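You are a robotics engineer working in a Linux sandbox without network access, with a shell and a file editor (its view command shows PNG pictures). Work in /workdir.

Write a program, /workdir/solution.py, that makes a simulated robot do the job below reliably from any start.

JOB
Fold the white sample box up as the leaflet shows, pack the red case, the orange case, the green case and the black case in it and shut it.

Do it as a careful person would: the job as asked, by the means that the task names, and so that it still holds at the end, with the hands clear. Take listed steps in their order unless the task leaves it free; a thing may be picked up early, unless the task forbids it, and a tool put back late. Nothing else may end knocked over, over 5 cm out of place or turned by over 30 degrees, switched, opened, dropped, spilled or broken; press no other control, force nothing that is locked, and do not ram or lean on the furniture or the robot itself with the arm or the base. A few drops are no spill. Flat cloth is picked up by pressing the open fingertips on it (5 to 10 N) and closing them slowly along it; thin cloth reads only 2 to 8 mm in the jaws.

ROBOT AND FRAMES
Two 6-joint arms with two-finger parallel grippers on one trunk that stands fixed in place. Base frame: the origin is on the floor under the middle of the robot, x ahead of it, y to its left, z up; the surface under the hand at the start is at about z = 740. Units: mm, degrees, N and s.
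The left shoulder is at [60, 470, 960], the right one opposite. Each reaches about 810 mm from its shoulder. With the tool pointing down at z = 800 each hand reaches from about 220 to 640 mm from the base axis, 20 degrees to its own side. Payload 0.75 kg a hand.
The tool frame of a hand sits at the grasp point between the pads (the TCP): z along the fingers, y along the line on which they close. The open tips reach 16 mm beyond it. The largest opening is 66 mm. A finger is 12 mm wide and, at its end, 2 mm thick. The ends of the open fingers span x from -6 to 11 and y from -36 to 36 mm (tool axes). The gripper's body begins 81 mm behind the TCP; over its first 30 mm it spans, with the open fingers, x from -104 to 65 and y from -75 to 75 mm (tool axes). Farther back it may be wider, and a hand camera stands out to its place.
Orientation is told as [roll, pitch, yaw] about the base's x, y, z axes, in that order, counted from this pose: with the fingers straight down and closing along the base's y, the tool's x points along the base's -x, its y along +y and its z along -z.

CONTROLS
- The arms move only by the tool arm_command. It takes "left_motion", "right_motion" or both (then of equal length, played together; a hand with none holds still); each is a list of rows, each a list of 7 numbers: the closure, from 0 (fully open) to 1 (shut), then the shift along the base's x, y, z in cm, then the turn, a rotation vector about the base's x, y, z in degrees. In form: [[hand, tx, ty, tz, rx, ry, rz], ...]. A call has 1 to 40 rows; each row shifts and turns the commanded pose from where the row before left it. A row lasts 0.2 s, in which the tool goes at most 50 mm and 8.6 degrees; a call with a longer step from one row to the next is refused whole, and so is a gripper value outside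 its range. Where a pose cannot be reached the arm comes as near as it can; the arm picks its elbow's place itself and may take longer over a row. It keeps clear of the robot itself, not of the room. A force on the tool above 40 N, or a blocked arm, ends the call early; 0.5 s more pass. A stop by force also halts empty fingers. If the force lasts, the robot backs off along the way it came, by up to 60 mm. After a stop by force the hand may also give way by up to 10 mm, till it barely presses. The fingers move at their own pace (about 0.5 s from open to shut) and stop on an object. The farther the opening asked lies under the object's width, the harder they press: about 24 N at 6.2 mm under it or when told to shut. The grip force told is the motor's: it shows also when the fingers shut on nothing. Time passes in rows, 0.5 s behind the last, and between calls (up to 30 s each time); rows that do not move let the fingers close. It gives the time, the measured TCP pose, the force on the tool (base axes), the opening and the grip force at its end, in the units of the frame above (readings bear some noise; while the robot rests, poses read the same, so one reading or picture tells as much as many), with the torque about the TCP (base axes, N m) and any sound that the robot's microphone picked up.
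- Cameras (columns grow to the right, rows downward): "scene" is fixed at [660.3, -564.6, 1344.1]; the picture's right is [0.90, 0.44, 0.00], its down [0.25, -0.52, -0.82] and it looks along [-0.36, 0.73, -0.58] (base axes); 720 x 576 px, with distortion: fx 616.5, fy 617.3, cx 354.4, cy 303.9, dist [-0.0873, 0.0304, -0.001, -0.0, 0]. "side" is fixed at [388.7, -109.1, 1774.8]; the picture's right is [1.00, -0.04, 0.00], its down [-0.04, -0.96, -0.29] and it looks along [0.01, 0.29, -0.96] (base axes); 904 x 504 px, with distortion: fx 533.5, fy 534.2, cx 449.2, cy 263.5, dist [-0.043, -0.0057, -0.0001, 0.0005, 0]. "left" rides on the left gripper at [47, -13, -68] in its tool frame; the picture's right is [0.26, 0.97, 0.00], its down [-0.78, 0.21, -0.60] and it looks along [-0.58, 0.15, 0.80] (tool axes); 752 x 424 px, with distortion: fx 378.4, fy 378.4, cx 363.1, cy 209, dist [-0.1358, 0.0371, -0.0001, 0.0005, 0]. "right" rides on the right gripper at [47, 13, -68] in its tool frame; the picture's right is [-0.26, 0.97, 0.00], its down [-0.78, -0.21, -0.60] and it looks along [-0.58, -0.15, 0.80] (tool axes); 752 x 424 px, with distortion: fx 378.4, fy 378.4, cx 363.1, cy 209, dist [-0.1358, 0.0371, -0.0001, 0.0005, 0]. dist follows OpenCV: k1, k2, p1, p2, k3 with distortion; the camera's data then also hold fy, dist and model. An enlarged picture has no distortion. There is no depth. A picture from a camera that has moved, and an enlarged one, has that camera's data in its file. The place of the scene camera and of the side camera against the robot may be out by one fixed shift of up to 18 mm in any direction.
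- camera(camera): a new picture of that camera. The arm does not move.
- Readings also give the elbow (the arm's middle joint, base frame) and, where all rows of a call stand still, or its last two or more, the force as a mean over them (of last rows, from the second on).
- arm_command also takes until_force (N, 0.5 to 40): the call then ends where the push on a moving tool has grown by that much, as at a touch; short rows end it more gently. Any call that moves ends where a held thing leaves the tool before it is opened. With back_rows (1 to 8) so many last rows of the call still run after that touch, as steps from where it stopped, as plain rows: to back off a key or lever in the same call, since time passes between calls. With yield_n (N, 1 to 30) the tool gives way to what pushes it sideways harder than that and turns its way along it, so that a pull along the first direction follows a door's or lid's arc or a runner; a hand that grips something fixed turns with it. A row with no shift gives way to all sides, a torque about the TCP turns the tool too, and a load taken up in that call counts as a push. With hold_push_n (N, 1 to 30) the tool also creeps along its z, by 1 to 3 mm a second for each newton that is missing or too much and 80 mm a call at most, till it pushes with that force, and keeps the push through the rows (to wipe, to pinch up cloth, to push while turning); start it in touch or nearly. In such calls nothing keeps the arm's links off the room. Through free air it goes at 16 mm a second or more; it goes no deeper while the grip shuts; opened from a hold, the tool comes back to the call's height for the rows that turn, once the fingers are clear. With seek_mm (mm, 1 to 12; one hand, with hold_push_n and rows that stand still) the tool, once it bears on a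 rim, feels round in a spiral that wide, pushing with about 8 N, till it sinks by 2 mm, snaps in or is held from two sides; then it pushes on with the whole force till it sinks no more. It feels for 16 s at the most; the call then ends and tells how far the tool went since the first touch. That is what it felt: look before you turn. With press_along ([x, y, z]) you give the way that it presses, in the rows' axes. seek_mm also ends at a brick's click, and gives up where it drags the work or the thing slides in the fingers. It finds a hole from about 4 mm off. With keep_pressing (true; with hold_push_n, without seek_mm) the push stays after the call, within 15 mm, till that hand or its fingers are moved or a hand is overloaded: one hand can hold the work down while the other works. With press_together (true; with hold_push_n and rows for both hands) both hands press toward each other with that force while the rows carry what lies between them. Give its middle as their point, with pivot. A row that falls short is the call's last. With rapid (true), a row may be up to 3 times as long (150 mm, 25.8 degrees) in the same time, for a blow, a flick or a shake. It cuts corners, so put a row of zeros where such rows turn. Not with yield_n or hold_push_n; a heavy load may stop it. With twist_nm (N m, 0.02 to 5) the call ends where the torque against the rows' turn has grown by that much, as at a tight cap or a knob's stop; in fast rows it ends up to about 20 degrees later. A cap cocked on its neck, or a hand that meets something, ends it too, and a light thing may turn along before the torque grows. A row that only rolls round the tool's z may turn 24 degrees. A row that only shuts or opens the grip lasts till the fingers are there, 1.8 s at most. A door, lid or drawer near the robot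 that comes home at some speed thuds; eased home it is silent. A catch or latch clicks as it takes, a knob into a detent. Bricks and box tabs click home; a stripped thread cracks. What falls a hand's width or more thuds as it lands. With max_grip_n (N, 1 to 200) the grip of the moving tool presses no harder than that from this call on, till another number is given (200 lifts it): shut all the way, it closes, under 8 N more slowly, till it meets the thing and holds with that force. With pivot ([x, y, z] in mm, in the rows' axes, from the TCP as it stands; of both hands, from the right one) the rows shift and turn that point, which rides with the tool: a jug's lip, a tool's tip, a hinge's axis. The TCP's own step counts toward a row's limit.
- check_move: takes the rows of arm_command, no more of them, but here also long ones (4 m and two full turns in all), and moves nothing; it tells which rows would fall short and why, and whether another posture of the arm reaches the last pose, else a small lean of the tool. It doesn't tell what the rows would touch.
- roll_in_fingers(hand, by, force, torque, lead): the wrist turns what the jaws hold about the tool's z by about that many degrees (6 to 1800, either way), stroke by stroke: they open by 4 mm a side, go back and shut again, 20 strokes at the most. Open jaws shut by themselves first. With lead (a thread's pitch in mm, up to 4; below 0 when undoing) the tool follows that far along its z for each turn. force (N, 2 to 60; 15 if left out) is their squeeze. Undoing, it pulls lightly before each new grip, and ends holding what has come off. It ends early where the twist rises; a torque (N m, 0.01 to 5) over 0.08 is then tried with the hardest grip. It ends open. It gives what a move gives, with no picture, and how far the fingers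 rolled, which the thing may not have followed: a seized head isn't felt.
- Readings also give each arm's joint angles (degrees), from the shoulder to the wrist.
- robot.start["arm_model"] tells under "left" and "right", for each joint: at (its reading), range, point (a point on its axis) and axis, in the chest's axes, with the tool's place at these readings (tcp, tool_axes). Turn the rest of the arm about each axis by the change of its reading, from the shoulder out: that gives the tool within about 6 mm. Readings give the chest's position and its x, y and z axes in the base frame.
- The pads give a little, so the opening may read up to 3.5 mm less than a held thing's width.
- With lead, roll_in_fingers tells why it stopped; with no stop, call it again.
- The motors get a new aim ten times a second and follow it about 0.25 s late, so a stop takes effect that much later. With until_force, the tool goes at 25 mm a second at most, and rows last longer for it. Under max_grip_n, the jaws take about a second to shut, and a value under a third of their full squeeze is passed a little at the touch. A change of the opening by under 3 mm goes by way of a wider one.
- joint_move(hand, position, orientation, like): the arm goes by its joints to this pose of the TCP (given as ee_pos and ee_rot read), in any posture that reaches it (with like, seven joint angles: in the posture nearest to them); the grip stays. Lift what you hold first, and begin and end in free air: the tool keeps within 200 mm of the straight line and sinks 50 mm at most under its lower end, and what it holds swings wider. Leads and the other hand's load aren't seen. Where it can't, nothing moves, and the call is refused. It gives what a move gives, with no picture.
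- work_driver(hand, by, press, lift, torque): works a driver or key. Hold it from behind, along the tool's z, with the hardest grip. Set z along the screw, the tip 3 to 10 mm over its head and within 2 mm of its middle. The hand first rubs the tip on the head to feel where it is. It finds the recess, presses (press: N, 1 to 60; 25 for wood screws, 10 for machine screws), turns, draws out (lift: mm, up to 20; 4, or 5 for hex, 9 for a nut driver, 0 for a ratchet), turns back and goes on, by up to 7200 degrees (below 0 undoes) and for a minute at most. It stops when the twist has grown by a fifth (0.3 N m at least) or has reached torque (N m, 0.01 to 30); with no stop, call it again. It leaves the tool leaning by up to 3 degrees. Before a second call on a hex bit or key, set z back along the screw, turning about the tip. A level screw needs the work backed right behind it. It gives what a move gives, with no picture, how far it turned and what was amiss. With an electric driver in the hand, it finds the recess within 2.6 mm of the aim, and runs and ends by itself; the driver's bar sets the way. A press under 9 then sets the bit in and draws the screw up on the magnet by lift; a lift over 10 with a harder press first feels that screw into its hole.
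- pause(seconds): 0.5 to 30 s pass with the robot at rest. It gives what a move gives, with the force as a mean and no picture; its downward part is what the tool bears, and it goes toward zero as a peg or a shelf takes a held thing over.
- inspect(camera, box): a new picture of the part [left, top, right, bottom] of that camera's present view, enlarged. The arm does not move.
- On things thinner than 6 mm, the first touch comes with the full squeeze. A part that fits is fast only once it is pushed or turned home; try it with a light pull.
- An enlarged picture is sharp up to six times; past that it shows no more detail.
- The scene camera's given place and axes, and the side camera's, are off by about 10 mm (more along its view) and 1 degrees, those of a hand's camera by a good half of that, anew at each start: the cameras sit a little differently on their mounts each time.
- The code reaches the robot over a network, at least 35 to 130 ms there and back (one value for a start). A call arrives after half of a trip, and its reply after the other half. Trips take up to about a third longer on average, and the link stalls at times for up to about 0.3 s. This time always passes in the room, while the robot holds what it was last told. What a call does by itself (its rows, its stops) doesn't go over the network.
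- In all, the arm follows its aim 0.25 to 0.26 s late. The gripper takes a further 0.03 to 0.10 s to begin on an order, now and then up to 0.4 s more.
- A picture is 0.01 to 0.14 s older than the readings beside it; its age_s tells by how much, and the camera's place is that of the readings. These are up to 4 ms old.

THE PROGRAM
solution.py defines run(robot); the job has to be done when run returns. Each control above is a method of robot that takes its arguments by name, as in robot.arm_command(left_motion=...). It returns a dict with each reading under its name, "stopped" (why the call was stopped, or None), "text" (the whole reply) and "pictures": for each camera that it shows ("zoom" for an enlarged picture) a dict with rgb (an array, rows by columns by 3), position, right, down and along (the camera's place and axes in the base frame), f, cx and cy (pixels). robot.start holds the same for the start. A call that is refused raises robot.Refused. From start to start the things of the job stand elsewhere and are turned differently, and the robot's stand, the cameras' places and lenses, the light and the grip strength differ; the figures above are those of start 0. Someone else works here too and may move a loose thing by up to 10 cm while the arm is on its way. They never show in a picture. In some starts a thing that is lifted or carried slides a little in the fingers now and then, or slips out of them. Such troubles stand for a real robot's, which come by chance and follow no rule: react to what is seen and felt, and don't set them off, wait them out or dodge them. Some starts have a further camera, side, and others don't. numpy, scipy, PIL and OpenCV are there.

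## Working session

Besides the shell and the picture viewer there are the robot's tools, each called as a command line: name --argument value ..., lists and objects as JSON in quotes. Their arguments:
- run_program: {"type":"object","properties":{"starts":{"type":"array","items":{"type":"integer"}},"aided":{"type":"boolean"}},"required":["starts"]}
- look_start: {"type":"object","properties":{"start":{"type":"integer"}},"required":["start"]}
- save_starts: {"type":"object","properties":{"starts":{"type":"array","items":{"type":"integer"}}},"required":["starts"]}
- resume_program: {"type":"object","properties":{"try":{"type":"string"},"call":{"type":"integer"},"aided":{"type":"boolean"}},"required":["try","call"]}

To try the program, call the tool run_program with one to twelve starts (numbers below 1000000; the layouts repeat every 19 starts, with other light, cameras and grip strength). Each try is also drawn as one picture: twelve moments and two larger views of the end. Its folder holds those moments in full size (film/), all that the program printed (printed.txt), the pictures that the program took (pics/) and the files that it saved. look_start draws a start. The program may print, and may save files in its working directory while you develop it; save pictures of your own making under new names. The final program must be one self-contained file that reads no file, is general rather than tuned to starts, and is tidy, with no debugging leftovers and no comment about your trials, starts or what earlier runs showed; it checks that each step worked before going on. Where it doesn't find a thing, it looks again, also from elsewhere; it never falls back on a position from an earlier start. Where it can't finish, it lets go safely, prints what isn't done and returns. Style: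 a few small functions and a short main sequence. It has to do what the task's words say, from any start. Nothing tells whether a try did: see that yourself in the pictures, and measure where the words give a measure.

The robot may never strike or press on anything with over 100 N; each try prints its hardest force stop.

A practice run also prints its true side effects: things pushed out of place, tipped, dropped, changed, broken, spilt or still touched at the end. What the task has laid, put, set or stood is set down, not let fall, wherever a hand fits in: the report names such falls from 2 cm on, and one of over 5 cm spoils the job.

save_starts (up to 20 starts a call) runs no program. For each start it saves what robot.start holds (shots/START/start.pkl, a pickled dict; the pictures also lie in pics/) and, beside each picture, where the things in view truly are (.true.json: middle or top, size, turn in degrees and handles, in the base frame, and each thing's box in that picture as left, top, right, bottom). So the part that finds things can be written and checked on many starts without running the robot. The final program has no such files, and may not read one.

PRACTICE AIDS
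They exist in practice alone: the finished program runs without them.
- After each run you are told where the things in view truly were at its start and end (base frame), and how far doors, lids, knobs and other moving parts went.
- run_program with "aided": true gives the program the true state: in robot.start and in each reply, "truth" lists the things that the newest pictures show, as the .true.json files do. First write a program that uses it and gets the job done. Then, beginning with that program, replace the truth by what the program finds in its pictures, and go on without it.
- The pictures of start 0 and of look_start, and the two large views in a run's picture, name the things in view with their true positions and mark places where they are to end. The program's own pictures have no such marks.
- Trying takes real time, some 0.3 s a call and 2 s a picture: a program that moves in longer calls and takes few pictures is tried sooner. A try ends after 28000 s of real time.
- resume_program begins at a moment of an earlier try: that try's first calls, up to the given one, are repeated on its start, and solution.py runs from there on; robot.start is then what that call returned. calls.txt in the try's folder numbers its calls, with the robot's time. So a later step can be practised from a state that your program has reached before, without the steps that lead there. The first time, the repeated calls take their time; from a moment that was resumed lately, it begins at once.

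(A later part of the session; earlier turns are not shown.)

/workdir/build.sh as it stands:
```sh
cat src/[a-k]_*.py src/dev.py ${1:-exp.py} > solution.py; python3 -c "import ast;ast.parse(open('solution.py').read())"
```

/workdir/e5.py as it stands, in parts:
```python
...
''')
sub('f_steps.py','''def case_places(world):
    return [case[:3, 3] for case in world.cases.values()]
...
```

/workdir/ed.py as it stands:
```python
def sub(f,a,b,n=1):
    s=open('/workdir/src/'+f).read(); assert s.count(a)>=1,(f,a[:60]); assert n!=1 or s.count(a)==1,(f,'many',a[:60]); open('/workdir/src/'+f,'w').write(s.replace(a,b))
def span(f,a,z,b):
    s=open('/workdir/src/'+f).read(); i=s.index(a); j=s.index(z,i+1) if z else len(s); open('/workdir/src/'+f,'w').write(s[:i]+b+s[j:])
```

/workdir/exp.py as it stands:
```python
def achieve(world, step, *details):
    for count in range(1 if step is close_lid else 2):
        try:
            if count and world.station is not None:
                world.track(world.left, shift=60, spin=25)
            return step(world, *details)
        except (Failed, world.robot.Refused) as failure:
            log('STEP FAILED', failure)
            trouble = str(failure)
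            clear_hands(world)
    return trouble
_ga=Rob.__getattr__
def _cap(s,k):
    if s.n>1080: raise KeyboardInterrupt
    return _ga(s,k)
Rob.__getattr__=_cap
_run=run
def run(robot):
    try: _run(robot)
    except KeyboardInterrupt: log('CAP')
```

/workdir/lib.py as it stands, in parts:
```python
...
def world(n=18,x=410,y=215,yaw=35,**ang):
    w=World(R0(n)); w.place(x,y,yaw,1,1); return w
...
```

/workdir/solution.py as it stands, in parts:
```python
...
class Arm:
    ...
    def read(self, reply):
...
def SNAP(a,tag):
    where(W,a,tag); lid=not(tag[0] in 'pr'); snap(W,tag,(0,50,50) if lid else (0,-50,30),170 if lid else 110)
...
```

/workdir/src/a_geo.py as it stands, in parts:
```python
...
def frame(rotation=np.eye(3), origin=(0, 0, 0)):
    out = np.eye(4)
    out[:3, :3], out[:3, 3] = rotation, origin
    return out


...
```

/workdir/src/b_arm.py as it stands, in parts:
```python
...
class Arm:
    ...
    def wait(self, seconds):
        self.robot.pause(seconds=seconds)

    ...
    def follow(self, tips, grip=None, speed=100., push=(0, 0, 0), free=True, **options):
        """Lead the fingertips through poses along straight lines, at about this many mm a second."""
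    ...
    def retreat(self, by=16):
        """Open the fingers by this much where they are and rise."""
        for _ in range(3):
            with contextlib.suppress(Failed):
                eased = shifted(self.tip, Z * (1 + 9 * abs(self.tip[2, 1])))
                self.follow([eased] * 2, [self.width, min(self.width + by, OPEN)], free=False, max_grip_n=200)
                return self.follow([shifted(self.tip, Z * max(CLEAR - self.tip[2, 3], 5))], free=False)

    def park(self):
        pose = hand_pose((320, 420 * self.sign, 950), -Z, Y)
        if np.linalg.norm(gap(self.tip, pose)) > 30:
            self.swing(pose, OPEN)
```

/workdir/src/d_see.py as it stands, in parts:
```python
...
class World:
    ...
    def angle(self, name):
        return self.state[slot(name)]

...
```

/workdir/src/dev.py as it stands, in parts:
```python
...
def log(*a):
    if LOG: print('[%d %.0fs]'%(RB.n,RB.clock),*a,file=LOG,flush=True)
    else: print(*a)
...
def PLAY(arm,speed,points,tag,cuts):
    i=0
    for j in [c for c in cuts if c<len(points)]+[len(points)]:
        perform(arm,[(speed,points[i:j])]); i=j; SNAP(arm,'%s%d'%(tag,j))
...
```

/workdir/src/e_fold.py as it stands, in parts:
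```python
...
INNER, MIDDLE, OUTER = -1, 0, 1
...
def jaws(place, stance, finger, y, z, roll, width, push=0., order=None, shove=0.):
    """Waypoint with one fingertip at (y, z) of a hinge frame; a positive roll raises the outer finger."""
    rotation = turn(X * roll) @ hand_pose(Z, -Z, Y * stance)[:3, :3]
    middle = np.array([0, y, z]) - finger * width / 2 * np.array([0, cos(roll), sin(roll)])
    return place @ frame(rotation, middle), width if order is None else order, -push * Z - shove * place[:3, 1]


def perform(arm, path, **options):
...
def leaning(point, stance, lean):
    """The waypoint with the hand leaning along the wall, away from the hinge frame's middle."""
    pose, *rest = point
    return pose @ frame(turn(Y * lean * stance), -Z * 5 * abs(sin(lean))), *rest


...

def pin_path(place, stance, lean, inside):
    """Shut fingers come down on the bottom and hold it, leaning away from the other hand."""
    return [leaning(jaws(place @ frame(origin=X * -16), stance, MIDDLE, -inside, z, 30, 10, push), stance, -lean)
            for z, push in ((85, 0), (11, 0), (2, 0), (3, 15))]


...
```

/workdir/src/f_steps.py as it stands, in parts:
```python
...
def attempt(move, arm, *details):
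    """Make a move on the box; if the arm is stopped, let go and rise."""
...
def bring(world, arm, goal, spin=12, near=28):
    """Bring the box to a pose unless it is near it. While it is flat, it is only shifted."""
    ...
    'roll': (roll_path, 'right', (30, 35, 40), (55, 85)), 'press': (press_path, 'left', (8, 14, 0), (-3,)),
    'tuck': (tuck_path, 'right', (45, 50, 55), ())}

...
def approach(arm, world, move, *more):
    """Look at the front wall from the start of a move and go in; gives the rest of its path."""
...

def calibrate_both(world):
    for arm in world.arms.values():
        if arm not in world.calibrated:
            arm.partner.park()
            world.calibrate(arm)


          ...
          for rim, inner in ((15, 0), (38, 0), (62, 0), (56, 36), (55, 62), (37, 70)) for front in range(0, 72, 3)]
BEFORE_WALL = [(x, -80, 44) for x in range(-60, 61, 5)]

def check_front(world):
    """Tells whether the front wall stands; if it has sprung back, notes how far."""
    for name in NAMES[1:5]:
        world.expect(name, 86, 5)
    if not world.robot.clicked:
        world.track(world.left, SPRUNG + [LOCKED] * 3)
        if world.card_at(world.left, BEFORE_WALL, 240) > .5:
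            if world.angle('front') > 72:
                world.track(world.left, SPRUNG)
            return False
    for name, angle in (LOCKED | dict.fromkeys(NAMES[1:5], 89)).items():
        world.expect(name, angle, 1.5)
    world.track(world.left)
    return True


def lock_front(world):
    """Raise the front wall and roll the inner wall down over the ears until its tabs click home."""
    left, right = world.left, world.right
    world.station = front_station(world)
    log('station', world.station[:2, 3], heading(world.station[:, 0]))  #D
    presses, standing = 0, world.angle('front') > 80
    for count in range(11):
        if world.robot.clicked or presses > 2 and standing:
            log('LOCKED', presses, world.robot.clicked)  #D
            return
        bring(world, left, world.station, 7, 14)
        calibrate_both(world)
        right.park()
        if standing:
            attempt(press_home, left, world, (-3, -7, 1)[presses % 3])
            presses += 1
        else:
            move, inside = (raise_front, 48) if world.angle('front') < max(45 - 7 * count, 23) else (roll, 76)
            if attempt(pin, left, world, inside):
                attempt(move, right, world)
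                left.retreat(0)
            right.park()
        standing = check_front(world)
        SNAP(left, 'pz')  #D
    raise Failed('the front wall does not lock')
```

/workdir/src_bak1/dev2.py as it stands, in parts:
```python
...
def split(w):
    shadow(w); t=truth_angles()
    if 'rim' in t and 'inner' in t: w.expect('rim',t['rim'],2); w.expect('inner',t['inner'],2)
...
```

View /workdir/v/m.png

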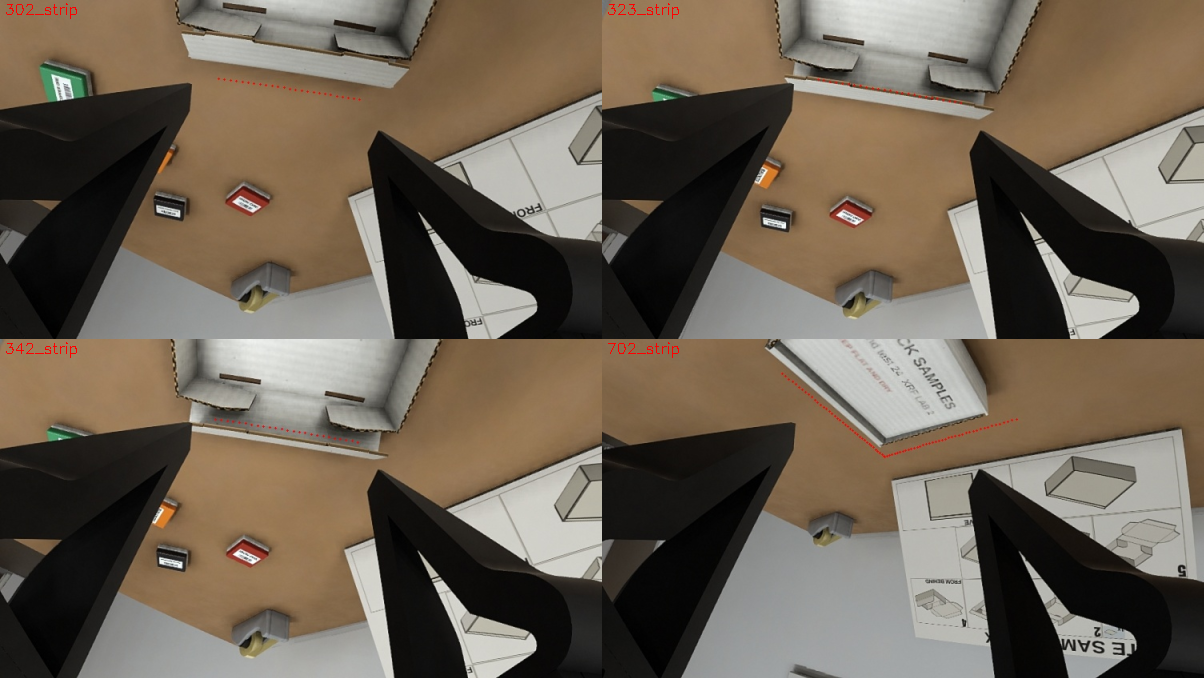

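```bash
cd /workdir && export OMP_NUM_THREADS=1 OPENBLAS_NUM_THREADS=1; cp -r src src_bak16; python3 - <<'E'
from ed import *
sub('e_fold.py',"def pin_path(",'''def tug_path(place, stance, lean, *_):
    """The inner finger comes down inside the doubled wall and draws its top outward."""
    return [leaning(jaws(place @ frame(origin=X * 38), stance, INNER, y, z, 0, 60), stance, lean)
            for y, z in ((-22, 105), (-22, 60), (-22, 31), (12, 31), (12, 105))]


def pin_path(''')
sub('f_steps.py',"    'tuck': (tuck_path, 'right', (45, 50, 55), ())}","    'tug': (tug_path, 'right', (30, 35, 40), ()), 'tuck': (tuck_path, 'right', (45, 50, 55), ())}")
sub('f_steps.py',"def calibrate_both(world):",'''def tug(arm, world):
    """Try the front wall with a light pull; unless its tabs are home, it springs open."""
    perform(arm, [(40, approach(arm, world, 'tug'))])


def calibrate_both(world):''')
sub('f_steps.py',"BEFORE_WALL = [(x, -80, 44) for x in range(-60, 61, 5)]","BEFORE_WALL = [(x, y, 44) for x in range(-60, 61, 5) for y in (-80, -84, -88)]")
sub('f_steps.py',"BEFORE_WALL, 240) > .5:","BEFORE_WALL, 240) > .25:")
span('f_steps.py',"    presses, standing = 0,","            if attempt(pin, left",'''    trials, standing = 0, world.angle('front') > 80
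    for count in range(16):
        if world.robot.clicked or trials > 5:
            log('LOCKED', trials, world.robot.clicked)  #D
            return
        bring(world, left, world.station, 7, 14)
        calibrate_both(world)
        right.park()
        if standing and trials % 3 < 2:
            attempt(press_home, left, world, (-3, -7)[trials % 3])
        else:
            low = world.angle('front') < max(45 - 7 * count, 23)
            move, inside = (tug, 76) if standing else (raise_front, 48) if low else (roll, 76)
''')
sub('f_steps.py',"""        standing = check_front(world)
""","""        standing = check_front(world)
        trials = trials + stood if standing else 0
""")
sub('f_steps.py',"        standing = check_front(world)\n","        stood, standing = standing, check_front(world)\n")
sub('f_steps.py','''    """Raise the front wall and roll the inner wall down over the ears until its tabs click home."""''','''    """Raise the front wall and roll the inner wall down over the ears until its tabs click home. A wall that stands
    without a click is pressed and tugged in turn, and is trusted only if it outlasts two tugs."""''')
E
sed -n '/^def lock_front/,$p' src/f_steps.py
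cat exp.py > exp_t.py; cat >> exp_t.py <<'E'
TUGGED=[]
_roll,_tug,_ph,_steps=roll,tug,press_home,steps
def roll(arm,world):
    if TUGGED: return _roll(arm,world)
    *path, loosen, squeeze = approach(arm, world, 'roll')
    perform(arm, [(35, path)]); perform(arm, [(15, [loosen])]) if arm.width<14 else None; arm.wait(3)
    arm.follow([arm.tip], 40, 50, free=False); arm.retreat()
def tug(arm,world):
    TUGGED.append(1); p=approach(arm,world,'tug'); PLAY(arm,40,p,'pt',[1,2])
def press_home(*a):
    if TUGGED: _ph(*a)
def steps(world):
    for s in _steps(world):
        yield s
        if s[1] is lock_front: return
E
sh build.sh; G='ERR|FAIL|END|LOCKED' python3 mock.py 18 | tail -4; sh build.sh exp_t.py
```

```text
def lock_front(world):
    """Raise the front wall and roll the inner wall down over the ears until its tabs click home. A wall that stands
    without a click is pressed and tugged in turn, and is trusted only if it outlasts two tugs."""
    left, right = world.left, world.right
    world.station = front_station(world)
    log('station', world.station[:2, 3], heading(world.station[:, 0]))  #D
    trials, standing = 0, world.angle('front') > 80
    for count in range(16):
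        if world.robot.clicked or trials > 5:
            log('LOCKED', trials, world.robot.clicked)  #D
            return
        bring(world, left, world.station, 7, 14)
        calibrate_both(world)
        right.park()
        if standing and trials % 3 < 2:
            attempt(press_home, left, world, (-3, -7)[trials % 3])
        else:
            low = world.angle('front') < max(45 - 7 * count, 23)
            move, inside = (tug, 76) if standing else (raise_front, 48) if low else (roll, 76)
            if attempt(pin, left, world, inside):
                attempt(move, right, world)
                left.retreat(0)
            right.park()
        stood, standing = standing, check_front(world)
        trials = trials + stood if standing else 0
        SNAP(left, 'pz')  #D
    raise Failed('the front wall does not lock')
Not done: could not shut the lid (the lid does not stay shut), so the later steps are left undone too.
[323 592s] LOCKED 6 False
[663 1206s] STEP FAILED the lid does not stay shut
[668 1212s] END
```

run_program --starts '[150,160]' --aided true

```text
start 150: the program ran to its end; ended at 814 s after 402 calls; force stops 1, the hardest at 40 N; side effects: none; picture: runs/084_start150/film.png
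truly, at the start (base frame, mm): white sample box middle [448.0, 89.0, 741.0], turned 171.0 degrees; case middle [587.0, -205.0, 748.0], turned 12.0 degrees; white sample box inside top [448.0, 87.0, 743.0], turned 171.0 degrees; case middle [447.0, -242.0, 748.0], turned -74.0 degrees; case middle [331.0, -237.0, 748.0], turned 124.0 degrees; case middle [534.0, -321.0, 748.0], turned 36.0 degrees; white sample box right side middle [342.0, 106.0, 741.0], turned to 0.0 degrees (shut 90.0, open 0.0); white sample box right back ear middle [328.0, 17.0, 741.0], turned to 0.0 degrees (shut 90.0, open 0.0); white sample box right front ear middle [356.0, 198.0, 741.0], turned to -0.0 degrees (shut 90.0, open 0.0); white sample box back wall middle [434.0, -1.0, 741.0], turned to -0.0 degrees (shut 90.0, open 0.0); white sample box front wall middle [463.0, 178.0, 741.0], turned to -0.0 degrees (shut 90.0, open 0.0); white sample box right lid wing middle [323.0, -72.0, 741.0], turned to 0.0 degrees (shut 90.0, open 0.0); white sample box wall top middle [467.0, 203.0, 741.0], turned to -0.0 degrees (shut 90.0, open 0.0); white sample box lid middle [420.0, -85.0, 741.0], turned to 0.0 degrees (shut 90.0, open 0.0); white sample box inner wall middle [471.0, 227.0, 741.0], turned to 0.0 degrees (shut 90.0, open 0.0); white sample box left side middle [555.0, 72.0, 741.0], turned to 0.0 degrees (shut 90.0, open 0.0)
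truly, at the end (base frame, mm): white sample box middle [379.0, 39.0, 742.0], turned 48.0 degrees; case middle [587.0, -205.0, 748.0], turned 12.0 degrees; white sample box inside top [378.0, 40.0, 743.0], turned 48.0 degrees; case middle [447.0, -242.0, 748.0], turned -74.0 degrees; case middle [331.0, -237.0, 748.0], turned 124.0 degrees; case middle [534.0, -321.0, 748.0], turned 36.0 degrees; white sample box right lid wing middle [310.0, 231.0, 742.0], turned to 0.2 degrees (shut 90.0, open 0.0); white sample box lid flap middle [186.0, 210.0, 742.0], turned to 0.0 degrees (shut 90.0, open 0.0); white sample box lid middle [247.0, 156.0, 742.0], turned to 0.0 degrees (shut 90.0, open 0.0); white sample box right back ear middle [371.0, 130.0, 763.0], turned to 88.0 degrees (shut 90.0, open 0.0); white sample box back wall middle [311.0, 99.0, 741.0], turned to -0.0 degrees (shut 90.0, open 0.0); white sample box right side middle [437.0, 104.0, 763.0], turned to 89.0 degrees (shut 90.0, open 0.0); white sample box left front ear middle [389.0, -49.0, 763.0], turned to 89.5 degrees (shut 90.0, open 0.0); white sample box left lid wing middle [180.0, 85.0, 742.0], turned to 0.3 degrees (shut 90.0, open 0.0); white sample box left back ear middle [287.0, 37.0, 763.0], turned to 85.1 degrees (shut 90.0, open 0.0); white sample box left side middle [321.0, -26.0, 763.0], turned to 89.0 degrees (shut 90.0, open 0.0)
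truly, parts that move: white sample box right side turns from 90 (shut) to 0 (open) degrees: 0 at the start, 0 to 149.3 on the way, 89 at the end; white sample box right back ear turns from 90 (shut) to 0 (open) degrees: 0 at the start, -39.6 to 153.1 on the way, 88 at the end; white sample box right front ear turns from 90 (shut) to 0 (open) degrees: -0 at the start, -39.7 to 147.6 on the way, 89.5 at the end; white sample box back wall turns from 90 (shut) to 0 (open) degrees: -0 at the start, -0.6 to 0.5 on the way, -0 at the end; white sample box front wall turns from 90 (shut) to 0 (open) degrees: -0 at the start, -0.2 to 89.9 on the way, 89.3 at the end; white sample box right lid wing turns from 90 (shut) to 0 (open) degrees: 0 at the start, 0 to 0.2 on the way, 0.2 at the end; white sample box wall top turns from 90 (shut) to 0 (open) degrees: -0 at the start, -0 to 96.9 on the way, 88 at the end; white sample box lid turns from 90 (shut) to 0 (open) degrees: 0 at the start, -0.5 to 0.3 on the way, 0 at the end
The box is folded, packed and shut.

start 160: the program ran to its end; ended at 761 s after 379 calls; force stops 0; side effects: none; picture: runs/084_start160/film.png
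truly, at the start (base frame, mm): white sample box middle [315.0, 221.0, 741.0], turned 84.0 degrees; case middle [456.0, -56.0, 748.0], turned -167.0 degrees; white sample box inside top [313.0, 221.0, 743.0], turned 84.0 degrees; case middle [557.0, -127.0, 748.0], turned 60.0 degrees; case middle [374.0, 17.0, 748.0], turned -14.0 degrees; case middle [523.0, 92.0, 748.0], turned -31.0 degrees; white sample box right side middle [327.0, 328.0, 741.0], turned to 0.0 degrees (shut 90.0, open 0.0); white sample box right front ear middle [419.0, 317.0, 741.0], turned to -0.0 degrees (shut 90.0, open 0.0); white sample box front wall middle [405.0, 210.0, 741.0], turned to -0.0 degrees (shut 90.0, open 0.0); white sample box right back ear middle [237.0, 338.0, 741.0], turned to 0.0 degrees (shut 90.0, open 0.0); white sample box wall top middle [430.0, 208.0, 741.0], turned to -0.0 degrees (shut 90.0, open 0.0); white sample box back wall middle [224.0, 231.0, 741.0], turned to -0.0 degrees (shut 90.0, open 0.0); white sample box inner wall middle [454.0, 205.0, 741.0], turned to 0.0 degrees (shut 90.0, open 0.0); white sample box left side middle [302.0, 113.0, 741.0], turned to 0.0 degrees (shut 90.0, open 0.0); box leaflet middle [461.0, 547.0, 873.0], turned -42.0 degrees; white sample box left front ear middle [395.0, 103.0, 741.0], turned to -0.0 degrees (shut 90.0, open 0.0)
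truly, at the end (base frame, mm): white sample box middle [333.0, 187.0, 742.0], turned 48.0 degrees; case middle [456.0, -56.0, 748.0], turned -167.0 degrees; white sample box inside top [332.0, 188.0, 743.0], turned 48.0 degrees; case middle [557.0, -127.0, 748.0], turned 60.0 degrees; case middle [315.0, 16.0, 748.0], turned -14.0 degrees; case middle [368.0, -57.0, 748.0], turned -59.0 degrees; box leaflet middle [461.0, 547.0, 873.0], turned -42.0 degrees; white sample box right lid wing middle [265.0, 379.0, 742.0], turned to 0.1 degrees (shut 90.0, open 0.0); white sample box right back ear middle [325.0, 278.0, 763.0], turned to 86.8 degrees (shut 90.0, open 0.0); white sample box right side middle [391.0, 252.0, 763.0], turned to 89.2 degrees (shut 90.0, open 0.0); white sample box lid middle [201.0, 304.0, 741.0], turned to 0.0 degrees (shut 90.0, open 0.0); white sample box back wall middle [265.0, 247.0, 742.0], turned to -0.0 degrees (shut 90.0, open 0.0); white sample box lid flap middle [141.0, 358.0, 742.0], turned to 0.0 degrees (shut 90.0, open 0.0); white sample box left back ear middle [242.0, 185.0, 763.0], turned to 86.4 degrees (shut 90.0, open 0.0); white sample box right front ear middle [422.0, 188.0, 763.0], turned to 89.5 degrees (shut 90.0, open 0.0); white sample box wall top middle [383.0, 143.0, 784.0], turned to 91.2 degrees (shut 90.0, open 0.0)
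truly, parts that move: white sample box right side turns from 90 (shut) to 0 (open) degrees: 0 at the start, 0 to 144 on the way, 89.2 at the end; white sample box right front ear turns from 90 (shut) to 0 (open) degrees: -0 at the start, -22.4 to 146.7 on the way, 89.5 at the end; white sample box front wall turns from 90 (shut) to 0 (open) degrees: -0 at the start, -0.8 to 89.9 on the way, 89.3 at the end; white sample box right back ear turns from 90 (shut) to 0 (open) degrees: 0 at the start, -22.3 to 151.8 on the way, 86.8 at the end; white sample box wall top turns from 90 (shut) to 0 (open) degrees: -0 at the start, -0.1 to 94.4 on the way, 91.2 at the end; white sample box back wall turns from 90 (shut) to 0 (open) degrees: -0 at the start, -0.4 to 0.4 on the way, -0 at the end; white sample box inner wall turns from 90 (shut) to 0 (open) degrees: 0 at the start, -5.9 to 107.7 on the way, 87.9 at the end; white sample box left side turns from 90 (shut) to 0 (open) degrees: 0 at the start, 0 to 144.5 on the way, 89.2 at the end
The box is folded, packed and shut.
```

```bash
cd /workdir; for d in $(ls -dt runs/*_start* | head -2); do echo $d; sed -n '/\] roll /,$p' $d/log.txt | grep -E "snap p|click|\] roll|\] tug|LOCKED|FAIL|ERR|strip|pt[0-9] tip" | sed -E 's/s\+=.* F=/F=/' | cut -c1-130; done
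```

```text
runs/084_start150
[263 619s] roll 2.5 -1 30 [45.4 80.4]
[280 654s] strip [3.  3.1 3.3 3.7 3.8] table 20 75 T(378 51 741 y46 t0) F=51 rim=55 in=34
[282 654s] snap pz T(378 51 741 y46 t0) F=51 rim=55 in=34
[285 660s] roll 2.5 -1 30 [ 49.3 142.9]
[304 700s] strip [-0.1  0.   0.1  1.3  2.7] table 20 75 T(376 53 742 y46 t0) F=52 rim=54 in=63
[306 700s] snap pz T(376 53 742 y46 t0) F=52 rim=54 in=63
[309 707s] roll 2.5 -1 30 [ 51.2 171.5]
[329 748s] strip [19.1 19.8 20.8 22.2 23. ] table 20 75 T(375 57 741 y46 t0) F=90 rim=76 in=103
[333 748s] snap pz T(375 57 741 y46 t0) F=90 rim=76 in=103
[346 762s] strip [18.3 19.  20.  21.  21.7] table 20 75 T(378 41 742 y45 t0) F=90 rim=76 in=102
[350 762s] snap pz T(378 41 742 y45 t0) F=90 rim=76 in=102
[355 767s] strip [18.2 19.  19.8 20.9 21.5] table 20 75 T(378 41 742 y45 t0) F=90 rim=76 in=102
[359 767s] snap pz T(378 41 742 y45 t0) F=90 rim=76 in=102
[362 774s] tug 2.5 -1 30 [ 91.2 269.9]
[367 781s] pt1 tip [-38.  -75.3  32.3] err [-0.   1.7 -1.2] f [4. 4. 6.] w 60.1 0.0
[369 781s] snap pt1 T(378 41 741 y45 t0) F=90 rim=77 in=102
[370 783s] pt2 tip [-39.4 -94.3  30.3] err [-1.4 16.7 -3.2] f [  5.  23. -11.] w 62.3 3.7
[372 783s] snap pt2 T(379 39 741 y47 t0) F=90 rim=77 in=102
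[373 786s] pt3 tip [ -38.1 -112.4  105.7] err [-0.1 -1.4 -1.8] f [-2. -2. -9.] w 60.2 0.0
[375 786s] snap pt3 T(380 37 741 y48 t0) F=90 rim=77 in=102
[382 797s] strip [18.5 19.  19.9 20.9 21.5] table 20 75 T(379 39 741 y48 t0) F=90 rim=77 in=102
[386 797s] snap pz T(379 39 741 y48 t0) F=90 rim=77 in=102
[389 803s]    !! heard: click, click
[391 803s] snap pp T(379 39 741 y48 t0) F=90 rim=86 in=93
[397 806s] snap pz T(379 39 742 y48 t0) F=89 rim=88 in=91
[397 806s] LOCKED 4 True
runs/084_start160
[298 654s] roll 2.5 -1 30 [49.8 77.6]
[317 696s] strip [15.7 16.3 17.4 18.9 20.1] table 19 75 T(333 188 742 y46 t0) F=90 rim=76 in=103
[321 696s] snap pz T(333 188 742 y46 t0) F=90 rim=76 in=103
[325 699s] strip [15.9 16.3 17.6 19.1 19.7] table 19 75 T(333 188 742 y46 t0) F=90 rim=76 in=103
[329 699s] snap pz T(333 188 742 y46 t0) F=90 rim=76 in=103
[333 703s] strip [15.5 16.3 17.6 18.7 20. ] table 19 75 T(333 188 742 y46 t0) F=90 rim=76 in=103
[337 703s] snap pz T(333 188 742 y46 t0) F=90 rim=76 in=103
[340 710s] tug 2.949464773150974 1 30 [ 91.4 270.3]
[344 722s] pt1 tip [-38.8 -75.3  32.7] err [-0.8  1.7 -0.8] f [-1. -4.  5.] w 59.9 0.0
[346 722s] snap pt1 T(333 187 741 y46 t0) F=90 rim=77 in=102
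[347 724s] pt2 tip [-39.1 -92.4  34.6] err [-1.1 18.6  1.1] f [  5.  29. -10.] w 60.9 3.6
[349 724s] snap pt2 T(333 187 741 y46 t0) F=90 rim=77 in=102
[350 727s] pt3 tip [ -37.  -112.1  107. ] err [ 1.  -1.1 -0.6] f [-0. -1. -7.] w 60.0 0.1
[352 727s] snap pt3 T(335 185 741 y48 t0) F=90 rim=77 in=102
[359 744s] strip [15.6 16.4 17.8 19.3 19.8] table 19 75 T(334 187 741 y48 t0) F=90 rim=77 in=102
[363 744s] snap pz T(334 187 741 y48 t0) F=90 rim=77 in=102
[366 750s]    !! heard: click, click
[368 750s] snap pp T(334 187 742 y48 t0) F=90 rim=91 in=88
[374 754s] snap pz T(333 187 742 y48 t0) F=89 rim=91 in=88
[374 754s] LOCKED 4 True
```

```bash
cd /workdir && export OMP_NUM_THREADS=1 OPENBLAS_NUM_THREADS=1; for d in runs/084_start150 runs/084_start160 runs/083_start160 runs/083_start169; do ls -l --time-style=+%T $d/dbg | awk 'NR==2{a=$6} {b=$6} END{print a,b}'; done; uptime; ps aux --sort=-%cpu | head -4 | cut -c1-150
python3 - <<'E'
from ed import *
sub('e_fold.py',"(12, 31), (12, 105))]","(9, 31), (9, 105))]")
E
cat > final.sh <<'E'
cat src/[a-h]_*.py | grep -v '#D$' | python3 -c "
import sys,re
s=sys.stdin.read()
s=re.sub(r'\n+(# -{20,} )',r'\n\n\n\1',s).rstrip()+'\n'
print('\"\"\"Folds the white sample box as its leaflet shows, packs the four cases in it and shuts it.\"\"\"\n'+s,end='')" > solution.py
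E
sh final.sh; python3 - <<'E'
import ast,builtins,re,collections
s=open('solution.py').read(); t=ast.parse(s)
stored={n.id for n in ast.walk(t) if isinstance(n,ast.Name) and isinstance(n.ctx,ast.Store)}|{n.name for n in ast.walk(t) if isinstance(n,(ast.FunctionDef,ast.ClassDef))}
args={n.arg for n in ast.walk(t) if isinstance(n,ast.arg)}|{n.name for n in ast.walk(t) if isinstance(n,ast.ExceptHandler)}
loaded={n.id for n in ast.walk(t) if isinstance(n,ast.Name) and isinstance(n.ctx,ast.Load)}; attrs={n.attr for n in ast.walk(t) if isinstance(n,ast.Attribute) and isinstance(n.ctx,ast.Load)}
print('undefined',loaded-stored-args-set(dir(builtins))); print('unused',stored-loaded-attrs)
print('unused attrs',{n.attr for n in ast.walk(t) if isinstance(n,ast.Attribute) and isinstance(n.ctx,ast.Store)}-attrs)
print(len(s.split('\n')),max(map(len,s.split('\n'))),re.findall(r'.*(?:log\(|open\(|truth|SNAP|#D).*',s))
exec(compile(s,'s','exec'),{})
E
```

```text
16:31:27 16:48:21
16:31:27 16:47:27
15:36:43 16:07:23
15:35:53 16:10:34
 16:48:59 up  4:36,  0 users,  load average: 0.06, 0.15, 0.21
USER       PID %CPU %MEM    VSZ   RSS TTY      STAT START   TIME COMMAND
root         1  0.8  0.3  66108 13644 ?        S<Ll 12:12   2:16 /process_api --firecracker-init --addr 0.0.0.0:2024 --max-ws-buffer-size 32768 --bloc
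root       441  0.7  0.0      0     0 ?        I    12:12   1:59 [kdamond.0]
undefined {'np', 'contextlib', 'linear_sum_assignment', 're', 'functools', 'itertools', 'cv2'}
unused {'_', '__init__', '__getattr__'}
unused attrs {'force'}
1928 140 []
```

```bash
cd /workdir && sed -i "s/^\(        self.force = np.array(reply.*\)$/\1  #D/" src/b_arm.py && sh final.sh && grep -c "\.force" solution.py; python3 -c "exec(open('solution.py').read())" && cp solution.py final_v1.py && cp -r src src_bak17
```

```text
0
```

run_program --starts '[1001,1002,1003,1004,1005,1006,1007,1008,1009,1010,1011,1012]'

```text
start 1001: the program ran to its end; ended at 1234 s after 633 calls; force stops 1, the hardest at 40 N; side effects: none; picture: runs/085_start1001/film.png
truly, at the start (base frame, mm): white sample box middle [433.0, 68.0, 741.0], turned -3.0 degrees; case middle [297.0, -229.0, 748.0], turned 19.0 degrees; white sample box inside top [433.0, 69.0, 743.0], turned -3.0 degrees; case middle [434.0, -370.0, 748.0], turned 130.0 degrees; case middle [514.0, -237.0, 748.0], turned 159.0 degrees; case middle [422.0, -259.0, 748.0], turned -27.0 degrees; white sample box left front ear middle [321.0, -20.0, 741.0], turned to -0.0 degrees (shut 90.0, open 0.0); white sample box left side middle [325.0, 73.0, 741.0], turned to 0.0 degrees (shut 90.0, open 0.0); white sample box front wall middle [429.0, -23.0, 741.0], turned to -0.0 degrees (shut 90.0, open 0.0); white sample box wall top middle [428.0, -48.0, 741.0], turned to -0.0 degrees (shut 90.0, open 0.0); white sample box inner wall middle [426.0, -72.0, 741.0], turned to 0.0 degrees (shut 90.0, open 0.0); white sample box left back ear middle [330.0, 163.0, 741.0], turned to 0.0 degrees (shut 90.0, open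 0.0); white sample box back wall middle [438.0, 158.0, 741.0], turned to -0.0 degrees (shut 90.0, open 0.0); white sample box right front ear middle [537.0, -30.0, 741.0], turned to -0.0 degrees (shut 90.0, open 0.0); white sample box right side middle [541.0, 63.0, 741.0], turned to 0.0 degrees (shut 90.0, open 0.0); white sample box right back ear middle [545.0, 153.0, 741.0], turned to 0.0 degrees (shut 90.0, open 0.0)
truly, at the end (base frame, mm): white sample box middle [423.0, 60.0, 741.0], turned 6.0 degrees; case middle [384.0, 96.0, 751.0], turned -85.0 degrees; white sample box inside top [423.0, 62.0, 743.0], turned 6.0 degrees; case middle [457.0, 99.0, 751.0], turned 96.0 degrees; case middle [393.0, 40.0, 751.0], turned 96.0 degrees; case middle [460.0, 47.0, 751.0], turned -84.0 degrees; white sample box left back ear middle [354.0, 119.0, 763.0], turned to 89.3 degrees (shut 90.0, open 0.0); white sample box back wall middle [416.0, 130.0, 763.0], turned to 87.3 degrees (shut 90.0, open 0.0); white sample box right back ear middle [478.0, 132.0, 763.0], turned to 89.4 degrees (shut 90.0, open 0.0); white sample box lid middle [422.0, 67.0, 781.0], turned to 95.5 degrees (shut 90.0, open 0.0); white sample box left lid wing middle [341.0, 56.0, 765.0], turned to 89.7 degrees (shut 90.0, open 0.0); white sample box left side middle [337.0, 51.0, 763.0], turned to 89.7 degrees (shut 90.0, open 0.0); white sample box right lid wing middle [503.0, 73.0, 765.0], turned to 94.8 degrees (shut 90.0, open 0.0)
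truly, parts that move: white sample box left front ear turns from 90 (shut) to 0 (open) degrees: -0 at the start, -47 to 147.8 on the way, 89.5 at the end; white sample box left side turns from 90 (shut) to 0 (open) degrees: 0 at the start, 0 to 150.8 on the way, 89.7 at the end; white sample box front wall turns from 90 (shut) to 0 (open) degrees: -0 at the start, -0.2 to 89.8 on the way, 89.3 at the end; white sample box wall top turns from 90 (shut) to 0 (open) degrees: -0 at the start, -0 to 96.6 on the way, 89 at the end; white sample box inner wall turns from 90 (shut) to 0 (open) degrees: 0 at the start, -6.8 to 108.4 on the way, 90.1 at the end; white sample box left back ear turns from 90 (shut) to 0 (open) degrees: 0 at the start, -47 to 150.3 on the way, 89.3 at the end; white sample box back wall turns from 90 (shut) to 0 (open) degrees: -0 at the start, -0.6 to 90.6 on the way, 87.3 at the end; white sample box right front ear turns from 90 (shut) to 0 (open) degrees: -0 at the start, -47.1 to 145.2 on the way, 89.5 at the end
The box is folded, packed and shut.

start 1002: the program ran to its end; ended at 1216 s after 641 calls; force stops 2, the hardest at 40 N; side effects: none; picture: runs/085_start1002/film.png
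truly, at the start (base frame, mm): white sample box middle [424.0, 57.0, 741.0], turned -22.0 degrees; case middle [312.0, -294.0, 748.0], turned 151.0 degrees; white sample box inside top [425.0, 59.0, 743.0], turned -22.0 degrees; case middle [517.0, -259.0, 748.0], turned -178.0 degrees; case middle [389.0, -299.0, 748.0], turned -1.0 degrees; case middle [302.0, -213.0, 748.0], turned 146.0 degrees; white sample box front wall middle [390.0, -27.0, 741.0], turned to -0.0 degrees (shut 90.0, open 0.0); white sample box wall top middle [380.0, -50.0, 741.0], turned to -0.0 degrees (shut 90.0, open 0.0); white sample box left front ear middle [289.0, 12.0, 741.0], turned to -0.0 degrees (shut 90.0, open 0.0); white sample box inner wall middle [371.0, -72.0, 741.0], turned to 0.0 degrees (shut 90.0, open 0.0); white sample box left side middle [324.0, 98.0, 741.0], turned to 0.0 degrees (shut 90.0, open 0.0); white sample box right front ear middle [489.0, -70.0, 741.0], turned to -0.0 degrees (shut 90.0, open 0.0); white sample box right side middle [524.0, 16.0, 741.0], turned to 0.0 degrees (shut 90.0, open 0.0); white sample box back wall middle [459.0, 141.0, 741.0], turned to -0.0 degrees (shut 90.0, open 0.0); white sample box left back ear middle [359.0, 181.0, 741.0], turned to 0.0 degrees (shut 90.0, open 0.0); white sample box right back ear middle [558.0, 100.0, 741.0], turned to 0.0 degrees (shut 90.0, open 0.0)
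truly, at the end (base frame, mm): white sample box middle [434.0, 60.0, 741.0], turned 3.0 degrees; case middle [398.0, 93.0, 751.0], turned 94.0 degrees; white sample box inside top [434.0, 61.0, 743.0], turned 3.0 degrees; case middle [467.0, 97.0, 751.0], turned 94.0 degrees; case middle [471.0, 47.0, 751.0], turned -86.0 degrees; case middle [403.0, 40.0, 751.0], turned 95.0 degrees; white sample box left back ear middle [368.0, 122.0, 763.0], turned to 89.3 degrees (shut 90.0, open 0.0); white sample box back wall middle [430.0, 130.0, 763.0], turned to 87.3 degrees (shut 90.0, open 0.0); white sample box right back ear middle [493.0, 129.0, 763.0], turned to 89.3 degrees (shut 90.0, open 0.0); white sample box left lid wing middle [352.0, 60.0, 765.0], turned to 89.8 degrees (shut 90.0, open 0.0); white sample box lid middle [434.0, 67.0, 781.0], turned to 95.7 degrees (shut 90.0, open 0.0); white sample box left side middle [348.0, 55.0, 763.0], turned to 89.7 degrees (shut 90.0, open 0.0); white sample box right lid wing middle [515.0, 69.0, 765.0], turned to 94.2 degrees (shut 90.0, open 0.0)
truly, parts that move: white sample box front wall turns from 90 (shut) to 0 (open) degrees: -0 at the start, -0.1 to 89.9 on the way, 89.3 at the end; white sample box wall top turns from 90 (shut) to 0 (open) degrees: -0 at the start, -0 to 96.7 on the way, 89.3 at the end; white sample box left front ear turns from 90 (shut) to 0 (open) degrees: -0 at the start, -52.8 to 140.9 on the way, 89.5 at the end; white sample box inner wall turns from 90 (shut) to 0 (open) degrees: 0 at the start, -7.1 to 108.9 on the way, 89.7 at the end; white sample box left side turns from 90 (shut) to 0 (open) degrees: 0 at the start, 0 to 152.9 on the way, 89.7 at the end; white sample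 box right front ear turns from 90 (shut) to 0 (open) degrees: -0 at the start, -27.9 to 147.6 on the way, 89.5 at the end; white sample box right side turns from 90 (shut) to 0 (open) degrees: 0 at the start, 0 to 146.5 on the way, 89.7 at the end; white sample box back wall turns from 90 (shut) to 0 (open) degrees: -0 at the start, -0.5 to 90.6 on the way, 87.3 at the end
The box is folded, packed and shut.

start 1003: the program ran to its end; ended at 1180 s after 590 calls; force stops 3, the hardest at 40 N; side effects: none; picture: runs/085_start1003/film.png
truly, at the start (base frame, mm): white sample box middle [459.0, 81.0, 741.0], turned 148.0 degrees; case middle [240.0, -319.0, 748.0], turned 108.0 degrees; white sample box inside top [459.0, 80.0, 743.0], turned 148.0 degrees; case middle [373.0, -274.0, 748.0], turned -25.0 degrees; case middle [469.0, -395.0, 748.0], turned -134.0 degrees; case middle [360.0, -401.0, 748.0], turned 115.0 degrees; white sample box back wall middle [411.0, 5.0, 741.0], turned to -0.0 degrees (shut 90.0, open 0.0); white sample box right back ear middle [320.0, 63.0, 741.0], turned to 0.0 degrees (shut 90.0, open 0.0); white sample box right lid wing middle [281.0, -17.0, 741.0], turned to 0.0 degrees (shut 90.0, open 0.0); white sample box lid middle [365.0, -67.0, 741.0], turned to 0.0 degrees (shut 90.0, open 0.0); white sample box right side middle [368.0, 139.0, 741.0], turned to 0.0 degrees (shut 90.0, open 0.0); white sample box lid flap middle [322.0, -136.0, 741.0], turned to 0.0 degrees (shut 90.0, open 0.0); white sample box left lid wing middle [446.0, -122.0, 741.0], turned to 0.0 degrees (shut 90.0, open 0.0); white sample box left back ear middle [502.0, -52.0, 741.0], turned to 0.0 degrees (shut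 90.0, open 0.0); white sample box left side middle [551.0, 23.0, 741.0], turned to 0.0 degrees (shut 90.0, open 0.0); white sample box front wall middle [508.0, 158.0, 741.0], turned to -0.0 degrees (shut 90.0, open 0.0)
truly, at the end (base frame, mm): white sample box middle [417.0, 63.0, 741.0], turned 7.0 degrees; white sample box inside top [417.0, 65.0, 743.0], turned 7.0 degrees; white sample box left back ear middle [348.0, 121.0, 763.0], turned to 89.3 degrees (shut 90.0, open 0.0); white sample box back wall middle [409.0, 133.0, 763.0], turned to 87.3 degrees (shut 90.0, open 0.0); white sample box right back ear middle [471.0, 136.0, 763.0], turned to 89.3 degrees (shut 90.0, open 0.0); white sample box lid middle [416.0, 70.0, 781.0], turned to 95.7 degrees (shut 90.0, open 0.0); white sample box left lid wing middle [335.0, 59.0, 765.0], turned to 89.1 degrees (shut 90.0, open 0.0); white sample box left side middle [331.0, 53.0, 763.0], turned to 89.7 degrees (shut 90.0, open 0.0); white sample box right lid wing middle [497.0, 78.0, 765.0], turned to 92.9 degrees (shut 90.0, open 0.0); white sample box right side middle [503.0, 74.0, 763.0], turned to 89.7 degrees (shut 90.0, open 0.0)
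truly, parts that move: white sample box back wall turns from 90 (shut) to 0 (open) degrees: -0 at the start, -0.6 to 90.6 on the way, 87.3 at the end; white sample box right back ear turns from 90 (shut) to 0 (open) degrees: 0 at the start, -27 to 146.8 on the way, 89.3 at the end; white sample box right lid wing turns from 90 (shut) to 0 (open) degrees: 0 at the start, 0 to 156.9 on the way, 92.9 at the end; white sample box lid turns from 90 (shut) to 0 (open) degrees: 0 at the start, -0.8 to 95.7 on the way, 95.7 at the end; white sample box right side turns from 90 (shut) to 0 (open) degrees: 0 at the start, 0 to 145.6 on the way, 89.7 at the end; white sample box lid flap turns from 90 (shut) to 0 (open) degrees: 0 at the start, 0 to 124.4 on the way, 83.8 at the end; white sample box left lid wing turns from 90 (shut) to 0 (open) degrees: 0 at the start, 0 to 158.3 on the way, 89.1 at the end; white sample box left back ear turns from 90 (shut) to 0 (open) degrees: 0 at the start, -27.9 to 148.7 on the way, 89.3 at the end
The box is folded, packed and shut.

start 1004: the program ran to its end; ended at 1218 s after 622 calls; force stops 4, the hardest at 40 N; side effects: none; picture: runs/085_start1004/film.png
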